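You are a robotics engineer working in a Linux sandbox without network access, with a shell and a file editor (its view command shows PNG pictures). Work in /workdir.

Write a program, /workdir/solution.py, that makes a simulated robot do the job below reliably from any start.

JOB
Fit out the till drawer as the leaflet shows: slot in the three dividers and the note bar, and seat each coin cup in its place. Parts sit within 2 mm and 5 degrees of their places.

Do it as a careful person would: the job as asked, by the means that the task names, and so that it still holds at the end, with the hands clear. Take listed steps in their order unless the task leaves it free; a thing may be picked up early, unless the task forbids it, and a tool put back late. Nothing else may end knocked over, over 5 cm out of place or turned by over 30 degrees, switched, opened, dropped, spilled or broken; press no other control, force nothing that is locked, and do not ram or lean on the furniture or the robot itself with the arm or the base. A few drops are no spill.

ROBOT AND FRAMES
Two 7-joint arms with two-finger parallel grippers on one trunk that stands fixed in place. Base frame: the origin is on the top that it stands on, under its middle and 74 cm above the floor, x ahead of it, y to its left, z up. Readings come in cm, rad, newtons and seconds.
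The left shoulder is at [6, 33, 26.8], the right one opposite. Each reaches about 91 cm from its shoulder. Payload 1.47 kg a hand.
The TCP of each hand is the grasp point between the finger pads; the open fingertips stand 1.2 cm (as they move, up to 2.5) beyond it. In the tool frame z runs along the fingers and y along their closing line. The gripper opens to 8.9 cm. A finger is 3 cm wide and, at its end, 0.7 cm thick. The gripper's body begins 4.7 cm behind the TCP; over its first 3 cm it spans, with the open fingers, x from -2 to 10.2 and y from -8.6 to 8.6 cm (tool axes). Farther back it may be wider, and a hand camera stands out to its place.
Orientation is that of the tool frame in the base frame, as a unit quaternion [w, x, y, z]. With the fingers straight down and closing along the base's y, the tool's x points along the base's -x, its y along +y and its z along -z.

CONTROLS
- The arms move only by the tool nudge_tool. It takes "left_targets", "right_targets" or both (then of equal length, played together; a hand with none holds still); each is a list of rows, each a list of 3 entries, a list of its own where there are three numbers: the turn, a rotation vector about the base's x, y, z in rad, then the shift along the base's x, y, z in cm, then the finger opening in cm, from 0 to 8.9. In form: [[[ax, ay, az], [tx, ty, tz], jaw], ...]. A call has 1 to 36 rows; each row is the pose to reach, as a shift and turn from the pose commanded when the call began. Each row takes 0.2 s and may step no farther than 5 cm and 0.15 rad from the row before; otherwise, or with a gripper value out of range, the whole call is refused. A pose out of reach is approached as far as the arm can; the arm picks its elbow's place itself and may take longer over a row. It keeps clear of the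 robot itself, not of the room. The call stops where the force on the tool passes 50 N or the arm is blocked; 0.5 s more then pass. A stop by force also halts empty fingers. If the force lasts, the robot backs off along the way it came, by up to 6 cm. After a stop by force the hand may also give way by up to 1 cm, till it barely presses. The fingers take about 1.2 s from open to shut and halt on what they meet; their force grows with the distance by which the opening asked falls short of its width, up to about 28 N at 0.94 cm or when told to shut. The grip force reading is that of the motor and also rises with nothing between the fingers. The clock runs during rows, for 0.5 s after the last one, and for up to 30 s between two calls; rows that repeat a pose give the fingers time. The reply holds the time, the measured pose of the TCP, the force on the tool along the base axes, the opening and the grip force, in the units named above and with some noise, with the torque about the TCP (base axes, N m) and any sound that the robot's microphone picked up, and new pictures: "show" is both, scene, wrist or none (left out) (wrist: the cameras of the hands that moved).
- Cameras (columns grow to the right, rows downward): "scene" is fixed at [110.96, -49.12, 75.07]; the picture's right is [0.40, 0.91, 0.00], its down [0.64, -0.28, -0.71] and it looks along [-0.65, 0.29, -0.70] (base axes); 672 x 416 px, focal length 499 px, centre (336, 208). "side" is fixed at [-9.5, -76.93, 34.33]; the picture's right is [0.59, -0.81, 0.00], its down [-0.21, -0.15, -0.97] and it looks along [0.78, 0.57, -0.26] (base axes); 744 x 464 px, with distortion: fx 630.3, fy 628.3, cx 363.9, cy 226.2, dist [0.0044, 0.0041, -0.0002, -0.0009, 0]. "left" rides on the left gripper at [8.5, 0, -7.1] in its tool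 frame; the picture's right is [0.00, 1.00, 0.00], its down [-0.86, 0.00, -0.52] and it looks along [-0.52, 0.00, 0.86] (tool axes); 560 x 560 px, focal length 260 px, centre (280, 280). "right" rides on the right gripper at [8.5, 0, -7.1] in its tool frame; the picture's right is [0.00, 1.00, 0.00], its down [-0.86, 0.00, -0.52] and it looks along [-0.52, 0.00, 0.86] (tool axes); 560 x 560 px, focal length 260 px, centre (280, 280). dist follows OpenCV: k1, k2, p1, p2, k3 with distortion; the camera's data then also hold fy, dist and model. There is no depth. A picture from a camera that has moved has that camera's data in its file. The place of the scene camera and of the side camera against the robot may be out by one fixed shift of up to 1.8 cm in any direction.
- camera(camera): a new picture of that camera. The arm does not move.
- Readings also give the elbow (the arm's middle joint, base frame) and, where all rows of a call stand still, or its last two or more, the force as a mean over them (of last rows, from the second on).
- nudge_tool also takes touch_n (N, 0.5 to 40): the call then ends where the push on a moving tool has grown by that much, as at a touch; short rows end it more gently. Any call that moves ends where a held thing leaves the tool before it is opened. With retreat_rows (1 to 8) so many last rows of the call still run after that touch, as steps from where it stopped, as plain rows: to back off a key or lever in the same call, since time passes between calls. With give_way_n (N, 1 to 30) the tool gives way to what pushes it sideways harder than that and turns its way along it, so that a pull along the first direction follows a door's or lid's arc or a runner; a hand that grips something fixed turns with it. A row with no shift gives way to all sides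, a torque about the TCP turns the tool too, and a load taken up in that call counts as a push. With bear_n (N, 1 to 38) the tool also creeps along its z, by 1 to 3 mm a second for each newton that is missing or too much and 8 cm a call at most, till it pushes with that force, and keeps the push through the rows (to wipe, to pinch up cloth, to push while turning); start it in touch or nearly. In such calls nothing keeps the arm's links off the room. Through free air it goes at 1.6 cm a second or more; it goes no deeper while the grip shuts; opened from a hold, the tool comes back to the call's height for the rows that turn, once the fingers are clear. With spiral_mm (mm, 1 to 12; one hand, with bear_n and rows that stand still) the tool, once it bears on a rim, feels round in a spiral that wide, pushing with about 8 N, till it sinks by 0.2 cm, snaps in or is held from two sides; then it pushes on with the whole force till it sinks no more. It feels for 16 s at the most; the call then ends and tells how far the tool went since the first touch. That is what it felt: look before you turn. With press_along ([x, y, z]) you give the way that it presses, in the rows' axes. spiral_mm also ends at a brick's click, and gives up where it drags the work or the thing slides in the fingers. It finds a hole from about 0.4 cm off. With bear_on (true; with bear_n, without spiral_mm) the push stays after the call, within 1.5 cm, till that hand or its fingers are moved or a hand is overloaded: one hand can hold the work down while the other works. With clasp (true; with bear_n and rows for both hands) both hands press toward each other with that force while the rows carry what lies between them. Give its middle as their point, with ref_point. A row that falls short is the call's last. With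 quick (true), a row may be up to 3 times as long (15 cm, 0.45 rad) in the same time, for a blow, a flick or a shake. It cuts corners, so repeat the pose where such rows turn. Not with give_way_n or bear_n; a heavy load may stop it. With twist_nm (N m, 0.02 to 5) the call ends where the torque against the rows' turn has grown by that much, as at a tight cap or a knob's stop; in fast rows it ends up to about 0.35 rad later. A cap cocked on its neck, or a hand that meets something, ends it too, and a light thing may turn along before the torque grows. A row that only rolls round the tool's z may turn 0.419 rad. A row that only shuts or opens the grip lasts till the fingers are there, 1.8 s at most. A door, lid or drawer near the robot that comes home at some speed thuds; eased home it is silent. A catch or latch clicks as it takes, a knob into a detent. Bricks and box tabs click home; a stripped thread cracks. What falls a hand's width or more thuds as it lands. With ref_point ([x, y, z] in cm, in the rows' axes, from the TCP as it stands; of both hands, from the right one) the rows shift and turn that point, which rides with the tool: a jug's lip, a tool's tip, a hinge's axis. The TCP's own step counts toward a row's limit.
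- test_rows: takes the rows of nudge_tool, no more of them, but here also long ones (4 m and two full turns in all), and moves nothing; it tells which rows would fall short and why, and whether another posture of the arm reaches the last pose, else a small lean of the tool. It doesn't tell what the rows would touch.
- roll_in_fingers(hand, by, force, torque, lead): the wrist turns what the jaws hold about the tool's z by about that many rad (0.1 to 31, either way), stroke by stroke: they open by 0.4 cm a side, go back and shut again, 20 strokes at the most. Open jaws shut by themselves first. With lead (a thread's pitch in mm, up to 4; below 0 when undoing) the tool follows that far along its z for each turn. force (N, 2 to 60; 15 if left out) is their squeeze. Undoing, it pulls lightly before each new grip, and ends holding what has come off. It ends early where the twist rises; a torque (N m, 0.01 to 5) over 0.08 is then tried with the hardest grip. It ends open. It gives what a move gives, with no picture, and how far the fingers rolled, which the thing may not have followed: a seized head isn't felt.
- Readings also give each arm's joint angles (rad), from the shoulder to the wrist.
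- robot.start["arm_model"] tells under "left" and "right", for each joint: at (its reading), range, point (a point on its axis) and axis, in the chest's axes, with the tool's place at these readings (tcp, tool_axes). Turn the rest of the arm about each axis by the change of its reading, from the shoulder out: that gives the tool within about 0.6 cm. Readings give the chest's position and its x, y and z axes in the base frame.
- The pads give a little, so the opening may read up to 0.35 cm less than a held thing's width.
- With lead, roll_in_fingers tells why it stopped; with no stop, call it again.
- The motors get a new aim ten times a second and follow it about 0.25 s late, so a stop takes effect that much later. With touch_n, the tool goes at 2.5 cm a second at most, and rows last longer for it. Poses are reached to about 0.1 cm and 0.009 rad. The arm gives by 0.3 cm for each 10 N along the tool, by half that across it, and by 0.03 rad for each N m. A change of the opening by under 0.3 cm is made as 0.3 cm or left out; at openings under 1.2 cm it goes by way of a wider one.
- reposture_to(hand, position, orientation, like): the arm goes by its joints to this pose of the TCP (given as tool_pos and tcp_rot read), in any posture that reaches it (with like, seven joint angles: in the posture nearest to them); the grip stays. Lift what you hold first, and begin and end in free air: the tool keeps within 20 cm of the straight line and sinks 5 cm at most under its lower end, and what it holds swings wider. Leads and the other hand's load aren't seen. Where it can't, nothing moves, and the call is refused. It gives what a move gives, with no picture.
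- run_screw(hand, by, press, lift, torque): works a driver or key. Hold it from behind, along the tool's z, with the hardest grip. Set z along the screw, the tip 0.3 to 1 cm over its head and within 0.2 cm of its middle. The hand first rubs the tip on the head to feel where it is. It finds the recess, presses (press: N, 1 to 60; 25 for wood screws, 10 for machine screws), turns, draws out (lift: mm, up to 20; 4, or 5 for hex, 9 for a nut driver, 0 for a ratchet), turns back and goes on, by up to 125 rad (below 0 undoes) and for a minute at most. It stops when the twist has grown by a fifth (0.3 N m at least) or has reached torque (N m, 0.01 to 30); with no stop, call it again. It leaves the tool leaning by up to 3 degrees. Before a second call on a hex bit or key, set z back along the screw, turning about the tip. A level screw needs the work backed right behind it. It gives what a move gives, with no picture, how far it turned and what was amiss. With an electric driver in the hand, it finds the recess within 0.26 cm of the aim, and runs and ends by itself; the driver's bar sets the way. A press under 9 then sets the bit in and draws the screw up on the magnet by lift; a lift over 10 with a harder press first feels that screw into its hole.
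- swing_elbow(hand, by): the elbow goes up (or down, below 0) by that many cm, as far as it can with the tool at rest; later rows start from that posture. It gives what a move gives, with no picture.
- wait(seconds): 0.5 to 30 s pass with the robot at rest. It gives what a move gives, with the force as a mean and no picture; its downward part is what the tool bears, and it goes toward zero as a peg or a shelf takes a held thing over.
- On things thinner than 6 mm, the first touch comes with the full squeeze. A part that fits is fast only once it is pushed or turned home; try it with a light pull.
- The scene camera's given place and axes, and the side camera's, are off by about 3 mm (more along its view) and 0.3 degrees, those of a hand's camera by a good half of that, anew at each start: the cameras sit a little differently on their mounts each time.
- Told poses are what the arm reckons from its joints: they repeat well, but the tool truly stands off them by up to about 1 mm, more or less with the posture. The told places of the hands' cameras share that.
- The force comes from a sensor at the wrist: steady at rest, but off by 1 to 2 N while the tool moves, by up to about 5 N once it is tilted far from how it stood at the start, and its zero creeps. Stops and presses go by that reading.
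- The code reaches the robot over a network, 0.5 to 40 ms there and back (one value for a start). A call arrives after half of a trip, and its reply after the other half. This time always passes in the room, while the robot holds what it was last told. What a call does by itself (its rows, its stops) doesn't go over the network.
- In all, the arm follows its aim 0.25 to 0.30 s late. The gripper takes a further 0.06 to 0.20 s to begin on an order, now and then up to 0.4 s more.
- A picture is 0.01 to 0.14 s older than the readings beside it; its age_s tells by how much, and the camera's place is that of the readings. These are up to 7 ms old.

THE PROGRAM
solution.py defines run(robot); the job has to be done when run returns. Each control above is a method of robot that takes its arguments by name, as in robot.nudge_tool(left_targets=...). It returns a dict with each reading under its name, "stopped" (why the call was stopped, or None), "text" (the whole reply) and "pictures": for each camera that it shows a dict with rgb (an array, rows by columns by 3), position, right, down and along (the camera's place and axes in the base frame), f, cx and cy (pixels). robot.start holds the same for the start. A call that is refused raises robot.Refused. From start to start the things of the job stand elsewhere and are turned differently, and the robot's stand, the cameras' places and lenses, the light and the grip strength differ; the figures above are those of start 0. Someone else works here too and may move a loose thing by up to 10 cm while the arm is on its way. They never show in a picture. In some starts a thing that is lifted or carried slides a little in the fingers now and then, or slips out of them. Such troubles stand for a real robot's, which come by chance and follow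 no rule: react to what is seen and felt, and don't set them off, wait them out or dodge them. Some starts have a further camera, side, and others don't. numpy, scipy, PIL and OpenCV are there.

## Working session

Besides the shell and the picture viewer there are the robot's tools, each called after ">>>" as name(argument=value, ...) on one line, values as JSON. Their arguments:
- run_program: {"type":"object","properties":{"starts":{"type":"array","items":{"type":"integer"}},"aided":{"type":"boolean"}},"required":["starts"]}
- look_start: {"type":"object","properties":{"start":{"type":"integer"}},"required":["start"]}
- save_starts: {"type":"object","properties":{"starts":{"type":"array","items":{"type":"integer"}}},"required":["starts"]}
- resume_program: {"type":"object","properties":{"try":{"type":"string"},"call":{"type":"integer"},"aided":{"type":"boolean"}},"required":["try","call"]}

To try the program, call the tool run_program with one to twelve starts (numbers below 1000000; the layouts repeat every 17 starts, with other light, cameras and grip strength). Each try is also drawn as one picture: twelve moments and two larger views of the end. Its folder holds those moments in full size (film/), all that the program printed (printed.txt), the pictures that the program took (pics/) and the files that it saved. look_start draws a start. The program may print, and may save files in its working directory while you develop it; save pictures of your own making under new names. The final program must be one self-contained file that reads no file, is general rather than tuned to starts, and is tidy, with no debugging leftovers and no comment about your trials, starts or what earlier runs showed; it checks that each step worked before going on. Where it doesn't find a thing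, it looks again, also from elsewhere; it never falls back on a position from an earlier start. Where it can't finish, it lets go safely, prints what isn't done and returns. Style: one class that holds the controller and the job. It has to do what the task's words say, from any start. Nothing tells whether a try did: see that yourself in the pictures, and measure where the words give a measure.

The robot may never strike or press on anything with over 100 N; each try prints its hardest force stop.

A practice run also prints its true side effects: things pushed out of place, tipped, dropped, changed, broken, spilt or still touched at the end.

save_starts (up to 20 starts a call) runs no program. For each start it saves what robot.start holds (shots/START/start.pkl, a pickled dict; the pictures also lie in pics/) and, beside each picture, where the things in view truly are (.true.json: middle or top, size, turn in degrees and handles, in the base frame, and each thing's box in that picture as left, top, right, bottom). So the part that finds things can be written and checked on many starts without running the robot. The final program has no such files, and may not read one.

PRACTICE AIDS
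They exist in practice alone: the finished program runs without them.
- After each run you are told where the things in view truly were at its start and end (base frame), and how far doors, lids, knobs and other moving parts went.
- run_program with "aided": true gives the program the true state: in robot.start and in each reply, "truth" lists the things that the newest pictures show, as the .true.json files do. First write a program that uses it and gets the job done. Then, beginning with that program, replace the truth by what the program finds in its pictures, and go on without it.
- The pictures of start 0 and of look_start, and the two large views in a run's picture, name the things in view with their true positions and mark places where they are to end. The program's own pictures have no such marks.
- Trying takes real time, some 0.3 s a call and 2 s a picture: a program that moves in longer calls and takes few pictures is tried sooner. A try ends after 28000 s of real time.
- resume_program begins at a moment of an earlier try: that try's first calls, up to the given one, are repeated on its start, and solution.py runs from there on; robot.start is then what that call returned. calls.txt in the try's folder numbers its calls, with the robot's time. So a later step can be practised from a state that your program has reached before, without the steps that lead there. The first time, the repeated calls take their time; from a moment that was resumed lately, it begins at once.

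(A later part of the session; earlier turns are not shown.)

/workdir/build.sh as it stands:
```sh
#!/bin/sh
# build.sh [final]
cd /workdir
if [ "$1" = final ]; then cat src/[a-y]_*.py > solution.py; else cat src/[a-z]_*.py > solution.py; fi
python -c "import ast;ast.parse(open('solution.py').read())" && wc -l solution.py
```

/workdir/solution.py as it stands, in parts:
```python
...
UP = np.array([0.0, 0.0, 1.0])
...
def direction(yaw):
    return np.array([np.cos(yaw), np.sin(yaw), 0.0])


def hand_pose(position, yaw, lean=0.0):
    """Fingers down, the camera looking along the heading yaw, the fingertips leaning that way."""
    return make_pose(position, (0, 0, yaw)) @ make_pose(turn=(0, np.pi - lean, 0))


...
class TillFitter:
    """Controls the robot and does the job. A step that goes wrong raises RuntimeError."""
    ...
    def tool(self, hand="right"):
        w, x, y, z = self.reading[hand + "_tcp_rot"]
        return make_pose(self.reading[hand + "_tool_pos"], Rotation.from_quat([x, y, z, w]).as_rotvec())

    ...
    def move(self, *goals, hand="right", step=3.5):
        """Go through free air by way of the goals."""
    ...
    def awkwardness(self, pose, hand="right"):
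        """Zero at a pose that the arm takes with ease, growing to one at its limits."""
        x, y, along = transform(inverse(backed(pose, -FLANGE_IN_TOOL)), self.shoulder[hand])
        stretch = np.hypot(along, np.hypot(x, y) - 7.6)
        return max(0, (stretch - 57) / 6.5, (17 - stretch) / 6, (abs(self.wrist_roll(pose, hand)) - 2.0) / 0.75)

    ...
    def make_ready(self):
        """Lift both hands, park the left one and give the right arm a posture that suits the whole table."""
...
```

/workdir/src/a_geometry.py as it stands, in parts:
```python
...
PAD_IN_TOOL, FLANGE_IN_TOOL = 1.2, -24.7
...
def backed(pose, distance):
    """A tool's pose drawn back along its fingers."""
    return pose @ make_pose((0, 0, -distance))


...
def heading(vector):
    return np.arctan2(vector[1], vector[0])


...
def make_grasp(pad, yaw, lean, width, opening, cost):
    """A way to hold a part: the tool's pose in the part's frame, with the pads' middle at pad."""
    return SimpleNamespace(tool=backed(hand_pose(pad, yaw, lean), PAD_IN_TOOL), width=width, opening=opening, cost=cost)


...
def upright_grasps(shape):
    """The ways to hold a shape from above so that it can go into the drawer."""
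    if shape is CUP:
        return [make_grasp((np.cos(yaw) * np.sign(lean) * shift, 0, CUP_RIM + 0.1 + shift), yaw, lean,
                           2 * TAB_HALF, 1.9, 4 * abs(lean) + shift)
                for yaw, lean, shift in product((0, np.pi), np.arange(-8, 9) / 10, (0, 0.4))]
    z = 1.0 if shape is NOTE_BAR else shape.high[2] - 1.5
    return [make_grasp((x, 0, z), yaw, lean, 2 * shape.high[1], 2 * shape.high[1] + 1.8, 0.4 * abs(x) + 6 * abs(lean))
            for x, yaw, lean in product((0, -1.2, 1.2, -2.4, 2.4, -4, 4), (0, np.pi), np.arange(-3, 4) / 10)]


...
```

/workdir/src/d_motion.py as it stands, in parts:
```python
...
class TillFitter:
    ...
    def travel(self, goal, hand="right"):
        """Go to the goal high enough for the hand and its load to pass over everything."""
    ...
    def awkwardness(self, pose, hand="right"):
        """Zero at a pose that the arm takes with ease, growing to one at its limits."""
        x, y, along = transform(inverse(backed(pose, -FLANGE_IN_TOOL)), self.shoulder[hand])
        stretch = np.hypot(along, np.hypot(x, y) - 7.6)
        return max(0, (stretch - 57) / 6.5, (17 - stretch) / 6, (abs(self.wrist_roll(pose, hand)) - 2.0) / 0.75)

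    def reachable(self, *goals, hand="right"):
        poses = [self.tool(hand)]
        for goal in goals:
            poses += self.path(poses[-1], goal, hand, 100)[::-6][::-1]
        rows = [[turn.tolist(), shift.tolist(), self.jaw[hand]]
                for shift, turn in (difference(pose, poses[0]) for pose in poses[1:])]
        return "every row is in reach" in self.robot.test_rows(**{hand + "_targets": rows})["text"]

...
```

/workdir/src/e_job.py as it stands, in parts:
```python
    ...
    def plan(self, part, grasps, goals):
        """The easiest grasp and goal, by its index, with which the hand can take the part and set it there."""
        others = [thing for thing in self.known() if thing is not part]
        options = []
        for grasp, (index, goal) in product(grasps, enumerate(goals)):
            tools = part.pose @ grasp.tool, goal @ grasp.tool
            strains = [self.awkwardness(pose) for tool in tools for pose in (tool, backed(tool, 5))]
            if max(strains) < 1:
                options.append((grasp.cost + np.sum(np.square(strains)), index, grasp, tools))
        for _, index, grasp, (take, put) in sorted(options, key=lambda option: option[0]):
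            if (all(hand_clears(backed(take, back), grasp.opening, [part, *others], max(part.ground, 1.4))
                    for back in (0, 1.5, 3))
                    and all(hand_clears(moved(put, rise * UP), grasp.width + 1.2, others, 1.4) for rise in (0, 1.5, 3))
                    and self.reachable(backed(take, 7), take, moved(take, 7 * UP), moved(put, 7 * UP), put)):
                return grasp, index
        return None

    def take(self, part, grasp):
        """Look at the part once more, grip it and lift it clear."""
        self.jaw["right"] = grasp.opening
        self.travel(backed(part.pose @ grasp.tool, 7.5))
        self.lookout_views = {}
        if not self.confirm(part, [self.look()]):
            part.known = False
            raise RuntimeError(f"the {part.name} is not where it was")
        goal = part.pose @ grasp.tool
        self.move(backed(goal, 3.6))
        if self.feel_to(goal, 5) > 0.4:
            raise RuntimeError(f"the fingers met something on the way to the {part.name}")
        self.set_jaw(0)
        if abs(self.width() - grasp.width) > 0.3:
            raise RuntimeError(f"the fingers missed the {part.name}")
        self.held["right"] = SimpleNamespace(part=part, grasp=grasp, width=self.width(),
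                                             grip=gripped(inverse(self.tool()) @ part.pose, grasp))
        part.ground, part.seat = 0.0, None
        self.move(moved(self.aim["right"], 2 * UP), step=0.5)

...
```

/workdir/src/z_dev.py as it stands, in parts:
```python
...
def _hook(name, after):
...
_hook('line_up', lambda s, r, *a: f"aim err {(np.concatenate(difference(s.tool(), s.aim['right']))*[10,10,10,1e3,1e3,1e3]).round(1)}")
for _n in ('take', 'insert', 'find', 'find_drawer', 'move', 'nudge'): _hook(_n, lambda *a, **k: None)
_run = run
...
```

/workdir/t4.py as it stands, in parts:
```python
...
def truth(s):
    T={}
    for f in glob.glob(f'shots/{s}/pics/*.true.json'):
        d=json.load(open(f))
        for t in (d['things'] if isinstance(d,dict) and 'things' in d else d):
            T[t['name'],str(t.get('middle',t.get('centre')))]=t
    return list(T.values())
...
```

```bash
cd /workdir; ls runs; ls runs/009_start0 runs/009_start0/film 2>/dev/null | head -60; cat runs/009_start0/dev.txt; tail -12 runs/009_start0/calls.txt | cut -c1-400; cat dd.py; cat t4.py
```

```text
002_start0
003_start0
004_start1
004_start10
004_start11
004_start12
004_start14
004_start15
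004_start16
004_start2
004_start25
004_start3
004_start5
004_start7
005_start25
006_start0
007_start0
008_start0
009_start0
runs/009_start0:
calls.txt
d001.pkl
d002.pkl
d003.pkl
d004.pkl
d005.pkl
d006.pkl
d007.pkl
d008.pkl
d009.pkl
d010.pkl
d011.pkl
dev.txt
film
film.png
pics
printed.txt
solution.py

runs/009_start0/film:
00_0s.png
01_17s.png
02_23s.png
03_42s.png
04_49s.png
05_60s.png
06_66s.png
07_83s.png
08_88s.png
09_100s.png
10_107s.png
11_119s.png
[23] calibrate: [ 54.96 -18.     2.8 ] [ 0.   0.  -0.8] mount [-0.6  0.4 -0.6 -2.4  0.3  0.6]
[30] search: coin divider (28, -21) 0.89 [ 27.   -21.78   2.72] [ 1.2 -0.1 96.1]
[30] search: first note divider (28, -21) 0.96 [ 31.34 -21.31   2.75] [  0.1  -0.1 -83.9]
[30] search: second note divider (28, -21) 0.95 [ 22.75 -22.23   2.74] [ 0.6 -0.1 96.1]
[30] search: note bar (28, -21) 0.94 [ 35.74 -20.8    3.47] [-0.8  0.1 96.1]
[46] search: red cup (77, -22) 0.96 [ 82.44 -12.1    3.61] [-0.2 -0.5 49.7]
[46] search: yellow cup (77, -22) 0.98 [ 75.15 -31.64   3.63] [  0.    0.6 -19.3]
[46] search: blue cup (77, -22) 0.97 [ 77.82 -21.01   3.63] [ 0.2 -0.5 91.3]
[46] plan: coin divider tool [-0.   0.   4.2] z [ 0.  0. -1.] w 0.6 goal 1
[53] confirm: coin divider True [ 27.02 -21.76   2.67] [ 1.3 -0.6 96. ] 0.95 d1
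[57] feel_to: short 0.02 F [0.1, 0.6, 0.2] T [-0.09, 0.01, 0.01] w 2.4 
[66] measure_held: d2 off [-0.79  0.03 68.78] [ 1.8 13.9 -1.8] ag 0.63 0.97 0.78 0.88 grip [0.06 0.07 4.  ]
[68] measure_held: d3 off [-0.14 -0.38 53.93] [-2.3  5.4 -2. ] ag 0.64 0.96 0.75 0.87 grip [0.03 0.07 4.01]
[69] line_up: aim err [-0.1  0.2 -0.2  1.9 -4.6 -1.7]
[70] feel_to: short 0.03 F [0.0, 0.2, -0.1] T [-0.1, -0.03, 0.04] w 0.6 
[70] measure_held: d4 off [ 0.35 -0.21 40.55] [-1.5  4.   0.6] ag 0.81 0.95 0.88 0.89 grip [-0.02  0.06  4.04]
[74] feel_to: short 0.43 F [-1.4, -0.4, 3.8] T [-0.1, 0.01, 0.02] w 0.6 stopped in row 13 (rig
[74] measure_held: d5 off [-0.46 -0.04  0.93] [-2.3  8.6  0. ] ag 0.62 0.95 0.83 0.90 grip [0.09 0.06 3.97]
[78] plan: first note divider tool [-0.   0.   4.2] z [ 0.  0. -1.] w 0.6 goal 0
[83] confirm: first note divider True [ 31.33 -21.44   2.74] [  0.2   0.  -83.9] 0.92 d6
[87] feel_to: short 0.02 F [0.2, 0.4, 0.6] T [-0.06, 0.02, 0.0] w 2.4 
[99] measure_held: d7 off [-1.14 -0.27 66.68] [ 0.8 -3.9  8. ] ag 0.77 0.96 0.76 0.93 grip [ 0.13 -0.03  4.08]
[100] measure_held: d8 off [ 0.09  0.58 54.41] [ 1.7 -4.6  0.7] ag 0.76 0.97 0.92 0.91 grip [ 0.18 -0.01  4.07]
[102] line_up: aim err [-0.4 -0.1  0.5  3.9  1.4 -0.6]
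[103] feel_to: short 0.02 F [0.4, 0.5, 0.3] T [-0.07, 0.0, 0.04] w 0.6 
[103] measure_held: d9 off [-0.5   0.06 40.39] [ 2.1 -1.6 -0.6] ag 0.71 0.97 0.87 0.90 grip [ 0.2  -0.01  4.15]
[107] feel_to: short 0.37 F [-0.6, -0.2, 1.4] T [-0.04, -0.03, -0.03] w 0.6 stopped in row 13 (rig
[107] measure_held: d10 off [ 1.27  0.06 -0.35] [  1.9 -21.    1.6] ag 0.75 0.91 0.83 0.91 grip [ 0.06 -0.01  4.15]
[112] plan: second note divider tool [-0.   0.   4.2] z [ 0.  0. -1.] w 0.6 goal 0
[115] confirm: second note divider True [ 22.71 -22.22   2.67] [ 0.5 -0.6 96. ] 0.92 d11
[119] feel_to: short 0.75 F [-0.1, 0.0, 0.5] T [-0.02, -0.02, -0.01] w 2.4 
[119] !! take: the fingers met something on the way to the second note divider
Traceback (most recent call last):
  File "solution.py", line 1053, in run
    _run(robot)
    ~~~~^^^^^^^
  File "solution.py", line 1005, in run
    TillFitter(robot).run()
    ~~~~~~~~~~~~~~~~~~~~~^^
  File "solution.py", line 999, in run
    self.take(part, plan[0])
    ~~~~~~~~~^^^^^^^^^^^^^^^
  File "solution.py", line 1020, in new
    r = old(self, *a, **k)
  File "solution.py", line 928, in take
    raise RuntimeError(f"the fingers met something on the way to the {part.name}")
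RuntimeError: the fingers met something on the way to the second note divider

real 173 cpu 19
63 103.3 s camera
64 106.6 s nudge_tool
65 106.6 s camera
66 106.6 s camera
67 108.0 s nudge_tool
68 109.5 s nudge_tool
69 111.7 s nudge_tool
70 111.8 s test_rows
71 114.9 s nudge_tool
72 114.9 s camera
73 116.6 s nudge_tool
74 119.2 s nudge_tool
# dd.py run n [n..]: overlay of dumped views
import sys; exec(open('t4.py').read())
def loaddump(run,n):
    tag,vs,th=pickle.load(open(f'runs/{run}/d{int(n):03d}.pkl','rb'))
    for v in vs: v.rgb=cv2.imdecode(v.rgb,1).astype(np.float32)
    parts={p.name:p for p in make_parts()+[make_part('drawer',DRAWER,[],[])]}
    for name,pose,g,k in th: p=parts[name]; p.pose,p.ground,p.known=pose,g,k
    return tag,vs,parts
if __name__=='__main__':
    ims=[]; sc=float(sys.argv[2])
    for n in sys.argv[3:]:
        tag,vs,parts=loaddump(sys.argv[1],n); kn=[p for p in parts.values() if p.known or p.name==tag]
        ims+=[cv2.resize(draw(v,kn)[:860],None,fx=sc/2,fy=sc/2,interpolation=cv2.INTER_AREA) for v in vs]
    c=min(len(ims),int(1700/ims[0].shape[1]))
    while len(ims)%c: ims.append(ims[0]*0)
    cv2.imwrite('v/b.jpg',np.vstack([np.hstack(ims[i:i+c]) for i in range(0,len(ims),c)]),[1,92])
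exec(open('src/a_geometry.py').read()+open('src/b_vision.py').read()+open('src/c_search.py').read())
import pickle,time,json,glob,sys
np.set_printoptions(precision=2,suppress=True,linewidth=170)
NS=SimpleNamespace
def load(s):
    V=pickle.load(open(f'runs/004_start{s}/log.pkl','rb'))
    for v in V: v.rgb=v.rgb.astype(np.float32)
    return V
def truth(s):
    T={}
    for f in glob.glob(f'shots/{s}/pics/*.true.json'):
        d=json.load(open(f))
        for t in (d['things'] if isinstance(d,dict) and 'things' in d else d):
            T[t['name'],str(t.get('middle',t.get('centre')))]=t
    return list(T.values())
def show(t): return f"{transform(t.pose,t.shape.middle)} {Rotation.from_matrix(t.pose[:3,:3]).as_euler('xyz',True).round(1)}"
def draw(v,things,s=2):
    im=cv2.resize(v.rgb[:,:,::-1].clip(0,255).astype(np.uint8),None,fx=s,fy=s,interpolation=cv2.INTER_CUBIC)
    for t in things:
        P=edge_points(v,t,[o for o in things if o is not t])
        if not len(P.local): continue
        m,c=edge_misses(v,P,1.5)
        for p,mm,cr in zip(P.pixels,m,P.crowded):
            cv2.circle(im,tuple((((p+.5)*s-.5)*16).astype(int).tolist()),16,(255,200,0) if cr else (0,255,0) if abs(mm)<.9 else (0,0,255),-1,cv2.LINE_AA,4)
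    return im
STARTS=(1,2,3,5,7,10,11,12,14,15,16,25)
def calibrated(s):
    V=load(s); D=pickle.load(open('drawers.pkl','rb'))[s]
    d=NS(shape=DRAWER,pose=D[0],ground=0); V[0].mount.pose=D[1]
    lev=make_pose((*d.pose[:2,3],0),heading(d.pose[:3,0])*UP); d.pose=lev
    for w in V[:3]: register(w,d,[])
    fit(V[:3],[(d,[1,1,.02,.001,.001,.1])],calibrate=True)
    pts=transform(d.pose,[(x,y,.6) for x in range(-6,7,2) for y in range(-6,7,2)])
    col=np.median(sample(V[0].rgb,project(V[0],pts)[None])[0],0)
    return V,d,col
```

View /workdir/start0/pics/000_scene.png

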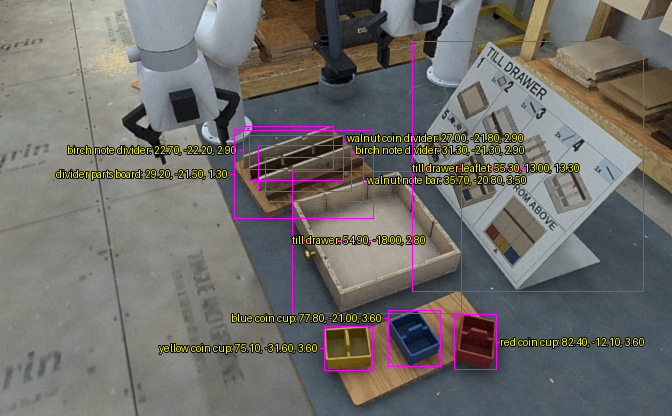

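```bash
cd /workdir; cp solution.py /tmp/sol_keep.py; cat src/[a-e]_*.py > solution.py; cat >> solution.py <<'EOF'

def run(robot):
    np.set_printoptions(precision=3, suppress=True, linewidth=200)
    r = robot.start
    print(r['text'])
    w,x,y,z = r['right_tcp_rot']
    print(robot.test_rows(right_targets=[[[0,0,0],[0,0,-k*0.4],2.4] for k in range(1,10)])['text'])
    r = robot.nudge_tool(right_targets=[[[0,0,0],[0,0,-min(k,9)*0.4],2.4] for k in range(1,11)], touch_n=5)
    print(r['text'])
    r = robot.nudge_tool(right_targets=[[[0,0,0],[0,0,0],2.4]]*2)
    print(r['text'])
EOF
```

```text
(no output)
```

>>> resume_program(try="009_start0", call=73)

```text
start 0: the program ran to its end; ended at 120 s after 3 calls; force stops 0; side effects: none; picture: runs/010_start0/film.png
truly, at the start (base frame, cm): till drawer middle [54.9, -18.0, 2.8], turned -1.0 degrees; walnut coin divider middle [27.0, -21.8, 2.9], turned 96.0 degrees; birch note divider middle [22.7, -22.2, 2.9], turned 96.0 degrees; birch note divider middle [31.3, -21.3, 2.9], turned -84.0 degrees; walnut note bar middle [35.7, -20.8, 3.5], turned 96.0 degrees; red coin cup middle [82.4, -12.1, 3.6], turned -40.0 degrees; yellow coin cup middle [75.1, -31.6, 3.6], turned 71.0 degrees; blue coin cup middle [77.8, -21.0, 3.6], turned 1.0 degrees; till drawer leaflet middle [55.3, 13.0, 13.3], turned -3.0 degrees; divider parts board middle [29.2, -21.5, 1.3], turned 6.0 degrees
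truly, at the end (base frame, cm): till drawer middle [54.9, -17.9, 2.8], turned -1.0 degrees; walnut coin divider middle [54.9, -22.1, 2.9], turned 179.0 degrees; birch note divider middle [22.7, -22.2, 2.9], turned 96.0 degrees; birch note divider middle [51.0, -16.9, 2.9], turned 89.0 degrees; walnut note bar middle [35.6, -20.8, 3.5], turned 96.0 degrees; red coin cup middle [82.4, -12.1, 3.6], turned -40.0 degrees; yellow coin cup middle [75.1, -31.6, 3.6], turned 71.0 degrees; blue coin cup middle [77.8, -21.0, 3.6], turned 1.0 degrees; divider parts board middle [29.2, -21.5, 1.3], turned 6.0 degrees; till drawer leaflet middle [55.3, 13.0, 13.3], turned -3.0 degrees
 0.0
left_grip_force: 18.1
left_joint angles: [0.648, -0.428, -0.003, 2.077, -0.002, 1.491, -2.499]
left_elbow: [0.09, 37.49, 55.61]
right_tool_pos: [22.74, -22.32, 8.19]
right_tcp_rot: [-0.001, 0.744, -0.668, -0.006]
right_wrist_force: [-0.2, 0.0, 0.5]
right_ft_torque: [-0.01, -0.03, 0.0]
right_width: 2.4
right_grip_force: 0.2
right_joint angles: [2.697, 1.662, -1.923, 3.025, 1.237, 1.712, 1.131]
right_elbow: [-18.4, -15.91, 25.9]
right joints allow a turn about the tool's z of: [1.92, -2.443]
chest position: [-0.0, 0.01, 26.77]
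chest axes: [[1.0, 0.0, 0.0], [0.0, 1.0, 0.0], [0.0, 0.0, 1.0]]
right hand would fall short: row 8, 9 (row 8: the arm would meet the robot's body; short by 0.4 cm and 0.0 rad; another posture of the arm reaches the last pose)
clock: 119.2
left_tool_pos: [34.01, 12.0, 35.98]
left_tcp_rot: [0.001, 0.002, 1.0, 0.0]
left_wrist_force: [0.0, -0.1, -0.3]
left_ft_torque: [0.02, 0.0, 0.0]
left_width: 0.0
left_grip_force: 18.0
left_joint angles: [0.648, -0.428, -0.003, 2.077, -0.002, 1.491, -2.501]
left_elbow: [0.09, 37.49, 55.61]
right_tool_pos: [22.77, -22.3, 5.5]
right_tcp_rot: [0.0, 0.744, -0.668, -0.007]
right_wrist_force: [0.0, 0.3, 0.2]
right_ft_torque: [-0.06, -0.01, 0.0]
right_width: 2.4
right_grip_force: 0.0
right_joint angles: [2.67, 2.014, -1.688, 3.044, 1.506, 2.035, 1.105]
right_elbow: [-15.42, -16.21, 14.8]
right hand out of reach, approached as far as the arm can: row 8 (row 8: the arm would meet the robot's body; short by 0.4 cm and 0.0 rad)
right joints allow a turn about the tool's z of: [1.92, -0.524]
chest position: [-0.0, 0.01, 26.77]
chest axes: [[1.0, 0.0, 0.0], [0.0, 1.0, 0.0], [0.0, 0.0, 1.0]]
clock: 120.1
left_tool_pos: [34.01, 12.0, 35.98]
left_tcp_rot: [0.001, 0.002, 1.0, 0.0]
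left_wrist_force: [0.1, -0.1, -0.4]
left_mean force: [-0.02, -0.1, -0.36]
left_ft_torque: [0.01, 0.01, 0.0]
left_width: 0.0
left_grip_force: 17.8
left_joint angles: [0.648, -0.428, -0.003, 2.077, -0.002, 1.491, -2.501]
left_elbow: [0.09, 37.49, 55.61]
right_tool_pos: [22.76, -22.28, 5.5]
right_tcp_rot: [0.0, 0.744, -0.668, -0.007]
right_wrist_force: [0.2, 0.4, 0.0]
right_mean force: [0.07, 0.2, 0.17]
right_ft_torque: [-0.07, 0.03, 0.0]
right_width: 2.4
right_grip_force: 0.1
right_joint angles: [2.67, 2.014, -1.688, 3.044, 1.506, 2.035, 1.105]
right_elbow: [-15.42, -16.21, 14.8]
right joints allow a turn about the tool's z of: [1.92, -0.524]
chest position: [-0.0, 0.01, 26.77]
chest axes: [[1.0, 0.0, 0.0], [0.0, 1.0, 0.0], [0.0, 0.0, 1.0]]
```

```bash
cd /workdir; cat src/[a-e]_*.py > solution.py; cat >> solution.py <<'EOF'

def run(robot):
    np.set_printoptions(precision=2, suppress=True, linewidth=200)
    log = open('dev.txt','w')
    f = TillFitter(robot); f.make_ready()
    print(robot.start['arm_model']['right'], file=log)
    S = f.shoulder['right']*(1,1,0)
    h = -0.8
    for lean in (0,):
        f.move(hand_pose(S+direction(h)*40+20*UP, np.pi+h))
        for r in (36,32,29,27,25,23,22,21,20,19,18):
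            try:
                f.move(hand_pose(S+direction(h)*r+12*UP, np.pi+h)); a=np.array(f.reading['right_joint angles'])
                f.move(hand_pose(S+direction(h)*r+4.5*UP, np.pi+h))
            except RuntimeError as e: print(e,file=log)
            print(r, a, np.array(f.reading['right_joint angles']), f.reading['right_elbow'], round(f.awkwardness(f.tool()),2), f.reading['clock'], file=log, flush=True)
        for r in (25,30,40,50):
            f.move(hand_pose(S+direction(h)*r+12*UP, np.pi+h))
            print(r, np.array(f.reading['right_joint angles']), f.reading['right_elbow'], round(f.awkwardness(f.tool()),2), f.reading['clock'], file=log, flush=True)
EOF
```

```text
(no output)
```

>>> run_program(starts=[0])

```text
start 0: the program ran to its end; ended at 47 s after 32 calls; force stops 0; side effects: none; picture: runs/011_start0/film.png
truly, at the start (base frame, cm): till drawer middle [54.9, -18.0, 2.8], turned -1.0 degrees; walnut coin divider middle [27.0, -21.8, 2.9], turned 96.0 degrees; birch note divider middle [22.7, -22.2, 2.9], turned 96.0 degrees; birch note divider middle [31.3, -21.3, 2.9], turned -84.0 degrees; walnut note bar middle [35.7, -20.8, 3.5], turned 96.0 degrees; red coin cup middle [82.4, -12.1, 3.6], turned -40.0 degrees; yellow coin cup middle [75.1, -31.6, 3.6], turned 71.0 degrees; blue coin cup middle [77.8, -21.0, 3.6], turned 1.0 degrees; till drawer leaflet middle [55.3, 13.0, 13.3], turned -3.0 degrees; divider parts board middle [29.2, -21.5, 1.3], turned 6.0 degrees
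truly, at the end (base frame, cm): till drawer middle [54.9, -18.0, 2.8], turned -1.0 degrees; walnut coin divider middle [27.0, -21.8, 2.9], turned 96.0 degrees; birch note divider middle [22.7, -22.2, 2.9], turned 96.0 degrees; birch note divider middle [31.3, -21.3, 2.9], turned -84.0 degrees; walnut note bar middle [35.7, -20.8, 3.5], turned 96.0 degrees; red coin cup middle [82.4, -12.1, 3.6], turned -40.0 degrees; yellow coin cup middle [75.1, -31.6, 3.6], turned 71.0 degrees; blue coin cup middle [77.8, -21.0, 3.6], turned 1.0 degrees; till drawer leaflet middle [55.3, 13.0, 13.3], turned -3.0 degrees
```

```bash
cd /workdir; cat runs/011_start0/dev.txt
```

```text
{'at': [-1.31004, -0.36146, 0.88785, 2.141, 0.29322, 1.24791, 2.59042], 'range': [[-3.05433, 3.05433], [-2.02458, 2.05949], [-3.05433, 3.05433], [-0.05236, 3.15905], [-3.05433, 3.05433], [-1.65806, 3.10669], [-3.05433, 3.05433]], 'point': [[6.0, -33.0, 0.0], [6.0, -33.0, 0.0], [3.33, -22.99, 27.41], [8.06, -24.93, 28.58], [38.92, -41.25, 24.76], [38.92, -41.25, 24.76], [45.4, -45.23, 15.06]], 'axis': [[0.0, 0.0, 1.0], [0.9662, 0.2577, 0.0], [-0.0912, 0.3418, 0.9354], [0.4227, 0.8637, -0.2744], [0.8082, -0.4962, -0.3171], [0.5232, 0.8522, -0.0002], [0.0001, -0.0004, -1.0]], 'slides': [False, False, False, False, False, False, False], 'tcp': [45.4, -45.23, 0.08], 'tool_axes': [[-1.0, -0.0005, -0.0001], [-0.0005, 1.0, -0.0004], [0.0001, -0.0004, -1.0]]}
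36 [-0.39 -0.21 -0.41  2.59 -0.12  0.76  0.09] [-0.36  0.02 -0.43  2.64  0.02  0.48 -0.01] [10.22, -37.0, 56.01] 0 14.9
32 [-0.42 -0.36 -0.4   2.72 -0.2   0.78  0.15] [-0.38 -0.11 -0.44  2.79 -0.12  0.46  0.09] [6.51, -35.6, 56.49] 0 17.6
29 [-0.45 -0.49 -0.37  2.81 -0.25  0.8   0.19] [-0.41 -0.21 -0.43  2.88 -0.21  0.46  0.15] [3.7, -34.38, 56.39] 0 20.2
27 [-0.48 -0.58 -0.36  2.87 -0.26  0.84  0.2 ] [-0.45 -0.29 -0.42  2.94 -0.26  0.48  0.17] [1.71, -33.3, 56.31] 0 22.8
25 [-0.48 -0.68 -0.36  2.93 -0.29  0.88  0.22] [-0.47 -0.37 -0.43  3.01 -0.32  0.5   0.21] [-0.5, -32.2, 55.81] 0 25.5
23 [-0.51 -0.79 -0.34  2.98 -0.29  0.94  0.23] [-0.52 -0.46 -0.4   3.07 -0.35  0.53  0.23] [-2.59, -30.5, 55.21] 0.21 28.1
22 [-0.53 -0.85 -0.33  3.02 -0.3   0.97  0.22] [-0.55 -0.52 -0.39  3.11 -0.37  0.55  0.23] [-3.8, -29.38, 54.7] 0.4 30.8
21 [-0.54 -0.92 -0.31  3.05 -0.29  1.    0.22] [-0.57 -0.57 -0.38  3.14 -0.38  0.57  0.23] [-4.9, -28.28, 54.09] 0.56 33.4
20 [-0.55 -0.99 -0.32  3.07 -0.31  1.05  0.23] [-0.45 -0.67 -0.59  3.16 -0.61  0.66  0.37] [-8.69, -29.2, 52.38] 0.73 36.1
19 [-0.43 -1.09 -0.46  3.09 -0.45  1.14  0.34] [-0.04 -1.17 -1.23  3.12 -1.22  1.17  0.73] [-20.4, -36.71, 40.01] 0.89 39.3
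18 [-0.06 -1.43 -0.83  3.06 -0.83  1.48  0.68] [-0.06 -1.34 -1.28  3.15 -1.29  1.34  0.75] [-22.4, -36.39, 34.9] 1.06 42.2
25 [ 0.3  -1.27 -1.08  2.84 -1.02  1.42  0.83] [-18.7, -45.41, 37.8] 0 43.5
30 [ 0.47 -1.16 -1.2   2.68 -1.07  1.36  0.83] [-15.2, -49.11, 40.11] 0 44.6
40 [ 0.8  -1.06 -1.42  2.36 -1.1   1.31  0.8 ] [-7.69, -54.58, 41.91] 0 46.0
50 [ 1.13 -1.05 -1.61  1.99 -1.1   1.34  0.71] [-0.12, -58.31, 41.09] 0 47.3
```

```bash
cd /workdir
python - <<'EOF'
import re
p='src/d_motion.py'; s=open(p).read()
s=s.replace("(17 - stretch) / 6,","(21 - stretch) / 6,")
s=s.replace('''    def reachable(self''','''    def raise_elbow(self):
        """Bring the right elbow back over the arm if it has wandered to the side."""
        wrist = backed(self.tool(), -FLANGE_IN_TOOL)[:3, 3] - self.shoulder["right"]
        if abs(np.subtract(self.reading["right_elbow"], self.shoulder["right"]) @ direction(heading(wrist) + np.pi / 2)) > 8:
            self.reading = self.robot.swing_elbow(hand="right", by=30)

    def reachable(self''')
open(p,'w').write(s)
p='src/e_job.py'; s=open(p).read()
s=s.replace("grasp.cost + np.sum(np.square(strains))","grasp.cost + 2 * np.sum(np.square(strains))")
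s=s.replace('''        self.travel(backed(part.pose @ grasp.tool, 7.5))
''','''        self.travel(backed(part.pose @ grasp.tool, 7.5))
        self.raise_elbow()
''')
open(p,'w').write(s)
p='src/a_geometry.py'; s=open(p).read()
s=s.replace("for x, yaw, lean in product((0, -1.2, 1.2, -2.4, 2.4, -4, 4), (0, np.pi), np.arange(-3, 4) / 10)]","for x, yaw, lean in product((0, -1.2, 1.2, -2.4, 2.4, -4, 4), (0, np.pi), np.arange(-5, 6) / 10)]")
s=s.replace("make_grasp((x, 0, z), yaw, lean, 2 * shape","make_grasp((x, 0, z + 0.6 * abs(lean)), yaw, lean, 2 * shape")
open(p,'w').write(s)
p='src/z_dev.py'; s=open(p).read()
s=s.replace("for _n in (","_hook('raise_elbow', lambda s, r: f\"{s.reading['right_elbow']} {s.reading['right_joint angles']}\")\nfor _n in (")
open(p,'w').write(s)
EOF
./build.sh
```

```text
1064 solution.py
```

>>> run_program(starts=[0])

```text
start 0: the program ran to its end; ended at 201 s after 256 calls; force stops 0; side effects: none; picture: runs/012_start0/film.png
truly, at the start (base frame, cm): till drawer middle [54.9, -18.0, 2.8], turned -1.0 degrees; walnut coin divider middle [27.0, -21.8, 2.9], turned 96.0 degrees; birch note divider middle [22.7, -22.2, 2.9], turned 96.0 degrees; birch note divider middle [31.3, -21.3, 2.9], turned -84.0 degrees; walnut note bar middle [35.7, -20.8, 3.5], turned 96.0 degrees; red coin cup middle [82.4, -12.1, 3.6], turned -40.0 degrees; yellow coin cup middle [75.1, -31.6, 3.6], turned 71.0 degrees; blue coin cup middle [77.8, -21.0, 3.6], turned 1.0 degrees; till drawer leaflet middle [55.3, 13.0, 13.3], turned -3.0 degrees; divider parts board middle [29.2, -21.5, 1.3], turned 6.0 degrees
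truly, at the end (base frame, cm): till drawer middle [54.9, -17.9, 2.8], turned -1.0 degrees; walnut coin divider middle [54.9, -22.1, 2.9], turned 179.0 degrees; birch note divider middle [51.0, -16.8, 2.9], turned 89.0 degrees; birch note divider middle [31.3, -21.3, 2.9], turned -84.0 degrees; walnut note bar middle [54.8, -12.9, 4.3], turned 179.0 degrees; red coin cup middle [47.0, -25.1, 3.0], turned 179.0 degrees; yellow coin cup middle [54.9, -25.2, 3.0], turned -1.0 degrees; blue coin cup middle [77.1, -18.0, 3.6], turned 0.0 degrees; coin cup board middle [77.8, -21.0, 0.6], turned 1.0 degrees; divider parts board middle [29.2, -21.5, 1.3], turned 6.0 degrees; till drawer leaflet middle [55.3, 13.0, 13.3], turned -3.0 degrees
no plan second note divider
no plan blue cup
```

```bash
cd /workdir; tail -n +9 runs/012_start0/dev.txt | cut -c1-150
```

```text
[49] plan: coin divider tool [0.1 0.  4.3] z [-0.1  0.  -1. ] w 0.6 goal 1
[59] raise_elbow: [-1.11, -45.2, 52.99] [0.909, -0.656, -0.356, 2.892, -0.353, 0.972, 2.309]
[59] confirm: coin divider True [ 27.02 -21.8    2.67] [ 1.4 -0.6 96.1] 0.92 d1
[63] feel_to: short 0.05 F [0.0, 0.4, 0.4] T [-0.05, -0.01, 0.01] w 2.4 
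[71] measure_held: d2 off [-0.4   0.87 68.03] [1.  3.9 2.1] ag 0.92 0.98 0.76 0.87 grip [-0.27  0.07  4.16]
[73] measure_held: d3 off [-0.12 -0.16 53.95] [1.2 4.4 2. ] ag 0.92 0.99 0.72 0.89 grip [-0.26  0.09  4.16]
[74] line_up: aim err [-0.1  0.2 -0.1 -1.1 -3.7  1.7]
[76] feel_to: short 0.02 F [0.1, -0.1, -0.2] T [0.0, 0.01, -0.01] w 0.6 
[76] measure_held: d4 off [-0.22 -0.04 41.14] [1.4 4.3 1.7] ag 0.92 0.99 0.82 0.87 grip [-0.24  0.07  4.15]
[80] feel_to: short 0.40 F [0.1, 0.2, 0.6] T [-0.08, -0.14, 0.01] w 0.6 stopped in row 13 (rig
[80] measure_held: d5 off [-0.55 -0.18  0.13] [-2.  -3.9  0.5] ag 0.88 0.87 0.83 0.90 grip [-0.26  0.06  4.12]
[85] plan: first note divider tool [0.4 0.  4.3] z [-0.3   0.   -0.96] w 0.6 goal 0
[88] raise_elbow: [0.69, -44.5, 53.7] [1.063, -0.613, -0.195, 2.882, -0.344, 1.117, 2.567]
[88] confirm: first note divider True [ 22.77 -22.28   2.69] [ 0.6 -0.7 96. ] 0.94 d6
[92] feel_to: short 0.06 F [0.1, 0.3, 0.4] T [-0.02, 0.0, -0.01] w 2.4 
[100] measure_held: d7 off [-0.43 -0.65 66.71] [-0.7  3.1  1.1] ag 0.76 0.97 0.66 0.91 grip [-0.94 -0.03  4.15]
[102] measure_held: d8 off [ 0.1  -0.08 53.81] [-1.1  4.7  1. ] ag 0.75 0.96 0.86 0.88 grip [-0.95 -0.02  4.13]
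[104] line_up: aim err [ 0.   0.3 -0.  -2.8 -2.1  1. ]
[105] feel_to: short 0.03 F [0.0, 0.0, 0.4] T [0.04, 0.0, 0.0] w 0.6 
[105] measure_held: d9 off [ 0.06 -0.41 40.65] [-2.7  5.1 -0.1] ag 0.72 0.96 0.76 0.87 grip [-0.95 -0.04  4.14]
[109] feel_to: short 0.34 F [0.3, 0.0, 0.5] T [0.0, 0.01, 0.0] w 0.6 stopped in row 13 (rig
[109] measure_held: d10 off [ 2.43 -0.33 -1.64] [ -2.1 -22.9   0.8] ag 0.87 0.94 0.70 0.89 grip [-1.18 -0.03  4.23]
[114] plan: second note divider None
[114] plan: note bar tool [-0.   0.   2.2] z [ 0.  0. -1.] w 1.2 goal 1
[119] raise_elbow: [2.32, -37.78, 55.91] [0.663, -0.37, -0.283, 2.728, -0.157, 0.764, 1.97]
[119] confirm: note bar True [ 35.73 -20.85   3.47] [-0.7  0.2 96.1] 0.87 d11
[123] feel_to: short 0.05 F [0.2, 0.1, 0.6] T [-0.01, 0.02, 0.0] w 3.0 
[131] measure_held: d12 off [-0.92 -0.01 29.69] [ 5.  12.2  1.1] ag 0.60 0.95 0.76 0.92 grip [0.08 0.03 2.08]
[133] measure_held: d13 off [ 0.05  0.48 15.04] [ -0.9 -11.8  -1.6] ag 0.87 0.97 0.60 0.91 grip [0.02 0.03 2.27]
[134] measure_held: d14 off [ 0.09  0.35 17.45] [ 3.5 -4.5 -1.4] ag 0.87 0.97 0.60 0.90 grip [0.02 0.03 2.26]
[136] line_up: aim err [ 0.  -0.2  0.3 -2.9  5.6 -1.2]
[137] feel_to: short 0.08 F [0.4, 0.2, 0.1] T [0.0, 0.04, 0.02] w 1.2 
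[137] measure_held: d15 off [-0.14  0.2   3.67] [ 2.7 -4.2 -0.8] ag 0.88 0.92 0.67 0.91 grip [-0.    0.04  2.22]
[139] feel_to: short 0.33 F [-0.3, 0.3, 1.2] T [-0.06, 0.03, 0.0] w 1.2 stopped in row 3 (righ
[139] measure_held: d16 off [ 0.23  0.05 -0.57] [  2.2 -14.4  -1.7] ag 0.87 0.97 0.71 0.92 grip [-0.02  0.06  2.26]
[144] plan: red cup tool [-0.7  0.   4.5] z [ 0.56 -0.   -0.83] w 0.5 goal 1
[148] raise_elbow: [31.2, -31.81, 42.58] [0.0, 0.838, 0.23, 1.337, 0.438, 0.569, -1.077]
[148] confirm: red cup True [ 82.43 -12.16   3.63] [ 0.3  0.6 49.8] 0.98 d17
[151] feel_to: short 0.07 F [-0.2, 0.2, 0.7] T [-0.07, -0.01, -0.03] w 1.88 
[160] measure_held: d18 off [ 1.98  1.21 66.47] [  3.8 -22.7   1. ] ag 0.92 0.89 grip [-1.83 -0.06  4.13]
[161] measure_held: d19 off [-0.57 -0.27 53.46] [ 4.1  5.3 -0.5] ag 0.92 0.90 grip [-1.86 -0.04  4.11]
[162] line_up: aim err [-0.4  0.2 -0.3  4.8 -3.9 -1.6]
[164] feel_to: short 0.06 F [-0.4, 0.2, 0.1] T [0.02, -0.06, 0.03] w 0.48 
[164] measure_held: d20 off [ 0.11 -0.2  40.81] [ 3.2  4.4 -1.1] ag 0.94 0.97 grip [-1.85 -0.03  4.1 ]
[167] feel_to: short 0.47 F [-0.1, 0.6, 0.5] T [-0.05, 0.0, 0.02] w 0.52 stopped in row 13 (rig
[167] measure_held: d21 off [0.97 0.53 0.67] [  2.7 -15.2  -1.9] ag 0.72 0.95 grip [-1.8  -0.03  4.18]
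[170] plan: yellow cup tool [-0.2  0.   4.7] z [ 0.2  -0.   -0.98] w 0.5 goal 1
[175] raise_elbow: [28.1, -30.11, 46.49] [0.166, 0.674, -0.159, 1.424, 0.033, 0.873, 0.37]
[175] confirm: yellow cup True [ 75.22 -31.72   3.65] [  0.2  -0.3 -19.2] 0.98 d22
[179] feel_to: short 0.05 F [-0.2, 0.1, 0.2] T [-0.02, -0.03, -0.01] w 2.0 
[185] measure_held: d23 off [-0.22 -1.02 68.4 ] [-4.2 29.1  3.8] ag 0.66 0.97 grip [-0.56  0.02  4.37]
[186] measure_held: d24 off [-1.15  0.94 50.75] [  2.1 -11.3   4.8] ag 0.88 0.98 grip [-0.7  -0.03  4.66]
[188] measure_held: d25 off [ 0.32  0.25 53.72] [4.4 2.4 5.1] ag 0.87 0.96 grip [-0.72 -0.04  4.66]
[188] line_up: aim err [ 0.1 -0.4 -0.3  2.  -3.8  4.3]
[190] feel_to: short 0.04 F [-0.3, 0.3, -0.2] T [-0.02, -0.07, 0.01] w 0.48 
[190] measure_held: d26 off [ 1.93  0.08 40.55] [  2.8 -43.6  -4. ] ag 0.92 0.97 grip [-0.52 -0.03  4.72]
[193] feel_to: short 0.43 F [-0.4, 0.3, 0.4] T [-0.05, -0.04, 0.01] w 0.52 stopped in row 13 (rig
[193] measure_held: d27 off [-1.17  0.63  0.74] [ 2.4  8.1 -6.1] ag 0.87 0.95 grip [-0.78 -0.04  4.64]
[196] plan: blue cup None
real 468 cpu 29
```

View /workdir/runs/012_start0/film.png

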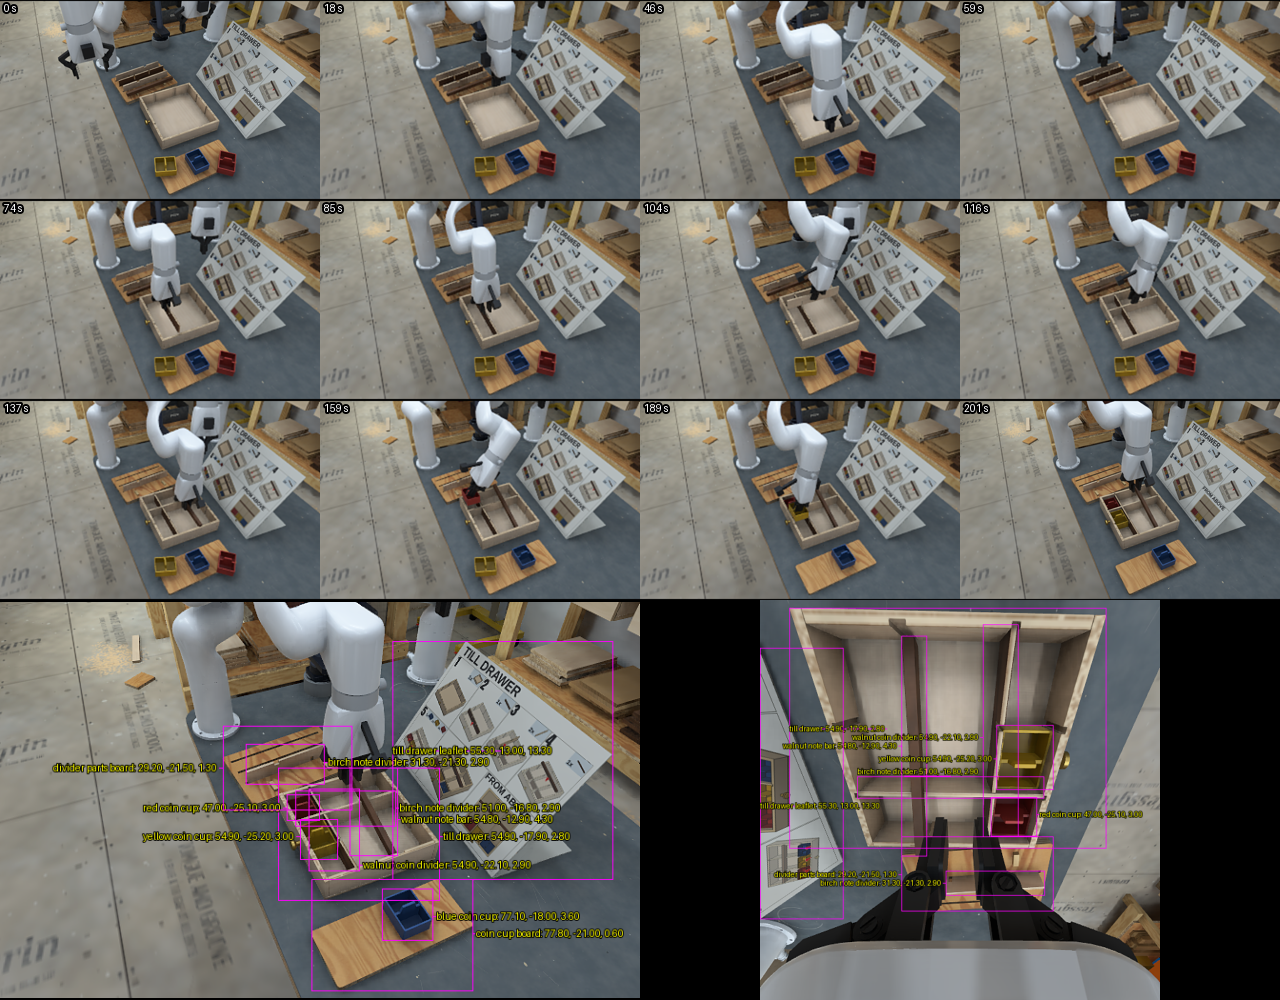

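```bash
cd /workdir; head -8 runs/012_start0/dev.txt | cut -c1-150; grep -c test_rows runs/012_start0/calls.txt; grep test_rows runs/012_start0/calls.txt | awk '{print $2}' | uniq -c; python - <<'EOF'
exec(open('t4.py').read())
import os
for s in sorted(map(int,os.listdir('shots'))):
    if s>16 and s!=25: continue
    T=truth(s)
    L=[t for t in T if 'leaflet' in t['name']]; D=[t for t in T if t['name']=='till drawer']; B=[t for t in T if 'board' in t['name']]
    f=lambda t:f"{t.get('middle')} {t.get('turn_deg',t.get('turned',t.get('turn')))}"
    if s==0: print(L[0])
    print(s, f(L[0]) if L else None, L[0].get('size') if L else None, '|', f(D[0]), '|', [f(b) for b in B])
EOF
```

```text
[24] calibrate: [ 54.96 -17.99   2.8 ] [ 0.  -0.  -0.8] mount [-0.6  0.4 -0.6 -2.3  0.4  0.5]
[31] search: coin divider (28, -21) 0.87 [ 27.01 -21.8    2.7 ] [ 1.  -0.1 96.1]
[31] search: first note divider (28, -21) 0.95 [ 22.74 -22.26   2.72] [ 0.6 -0.1 96.1]
[31] search: second note divider (28, -21) 0.94 [ 31.34 -21.35   2.76] [  0.1  -0.  -83.9]
[31] search: note bar (28, -21) 0.93 [ 35.74 -20.89   3.46] [-0.7  0.2 96.1]
[49] search: red cup (77, -22) 0.95 [ 82.45 -12.09   3.62] [-0.1 -0.4 49.7]
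[49] search: yellow cup (77, -22) 0.98 [ 75.17 -31.64   3.65] [  0.1   0.6 -19.2]
[49] search: blue cup (77, -22) 0.97 [ 77.83 -21.01   3.64] [ 0.3 -0.5 91.4]
123
      2 53.0
      1 84.8
      1 114.0
      5 114.1
      5 114.2
      5 114.3
      5 114.4
      6 114.5
      5 114.6
      4 114.7
      4 114.8
      5 114.9
      5 115.0
      4 115.1
      6 115.2
      4 115.3
      5 115.4
      5 115.5
      3 115.6
      4 115.7
      6 115.8
      4 115.9
      5 116.0
      4 116.1
      6 116.2
      4 116.3
      3 116.4
      3 116.5
      1 116.7
      1 144.2
      2 169.9
{'name': 'till drawer leaflet', 'centre': [55.3, 13.0, 13.3], 'size': [42.0, 19.3, 26.5], 'yaw': -3.0, 'tilt': 0, 'foot_top_z': [0.0, 26.5], 'box': [305, 152, 560, 477]}
0 None None [42.0, 19.3, 26.5] | None None | ['None None']
1 None None [42.0, 19.3, 26.5] | None None | ['None None']
2 None None [42.0, 19.3, 26.5] | None None | ['None None']
3 None None [42.0, 19.3, 26.5] | None None | ['None None']
4 None None [42.0, 19.3, 26.5] | None None | ['None None']
5 None None [42.0, 19.3, 26.5] | None None | ['None None']
6 None None [42.0, 19.3, 26.5] | None None | ['None None']
7 None None [42.0, 19.3, 26.5] | None None | ['None None']
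9 None None [42.0, 19.3, 26.5] | None None | ['None None']
10 None None [42.0, 19.3, 26.5] | None None | ['None None', 'None None']
11 None None [42.0, 19.3, 26.5] | None None | ['None None', 'None None']
12 None None [42.0, 19.3, 26.5] | None None | ['None None', 'None None']
13 None None [42.0, 19.3, 26.5] | None None | ['None None']
14 None None [42.0, 19.3, 26.5] | None None | ['None None']
15 None None [42.0, 19.3, 26.5] | None None | ['None None', 'None None']
16 None None [42.0, 19.3, 26.5] | None None | ['None None', 'None None']
```

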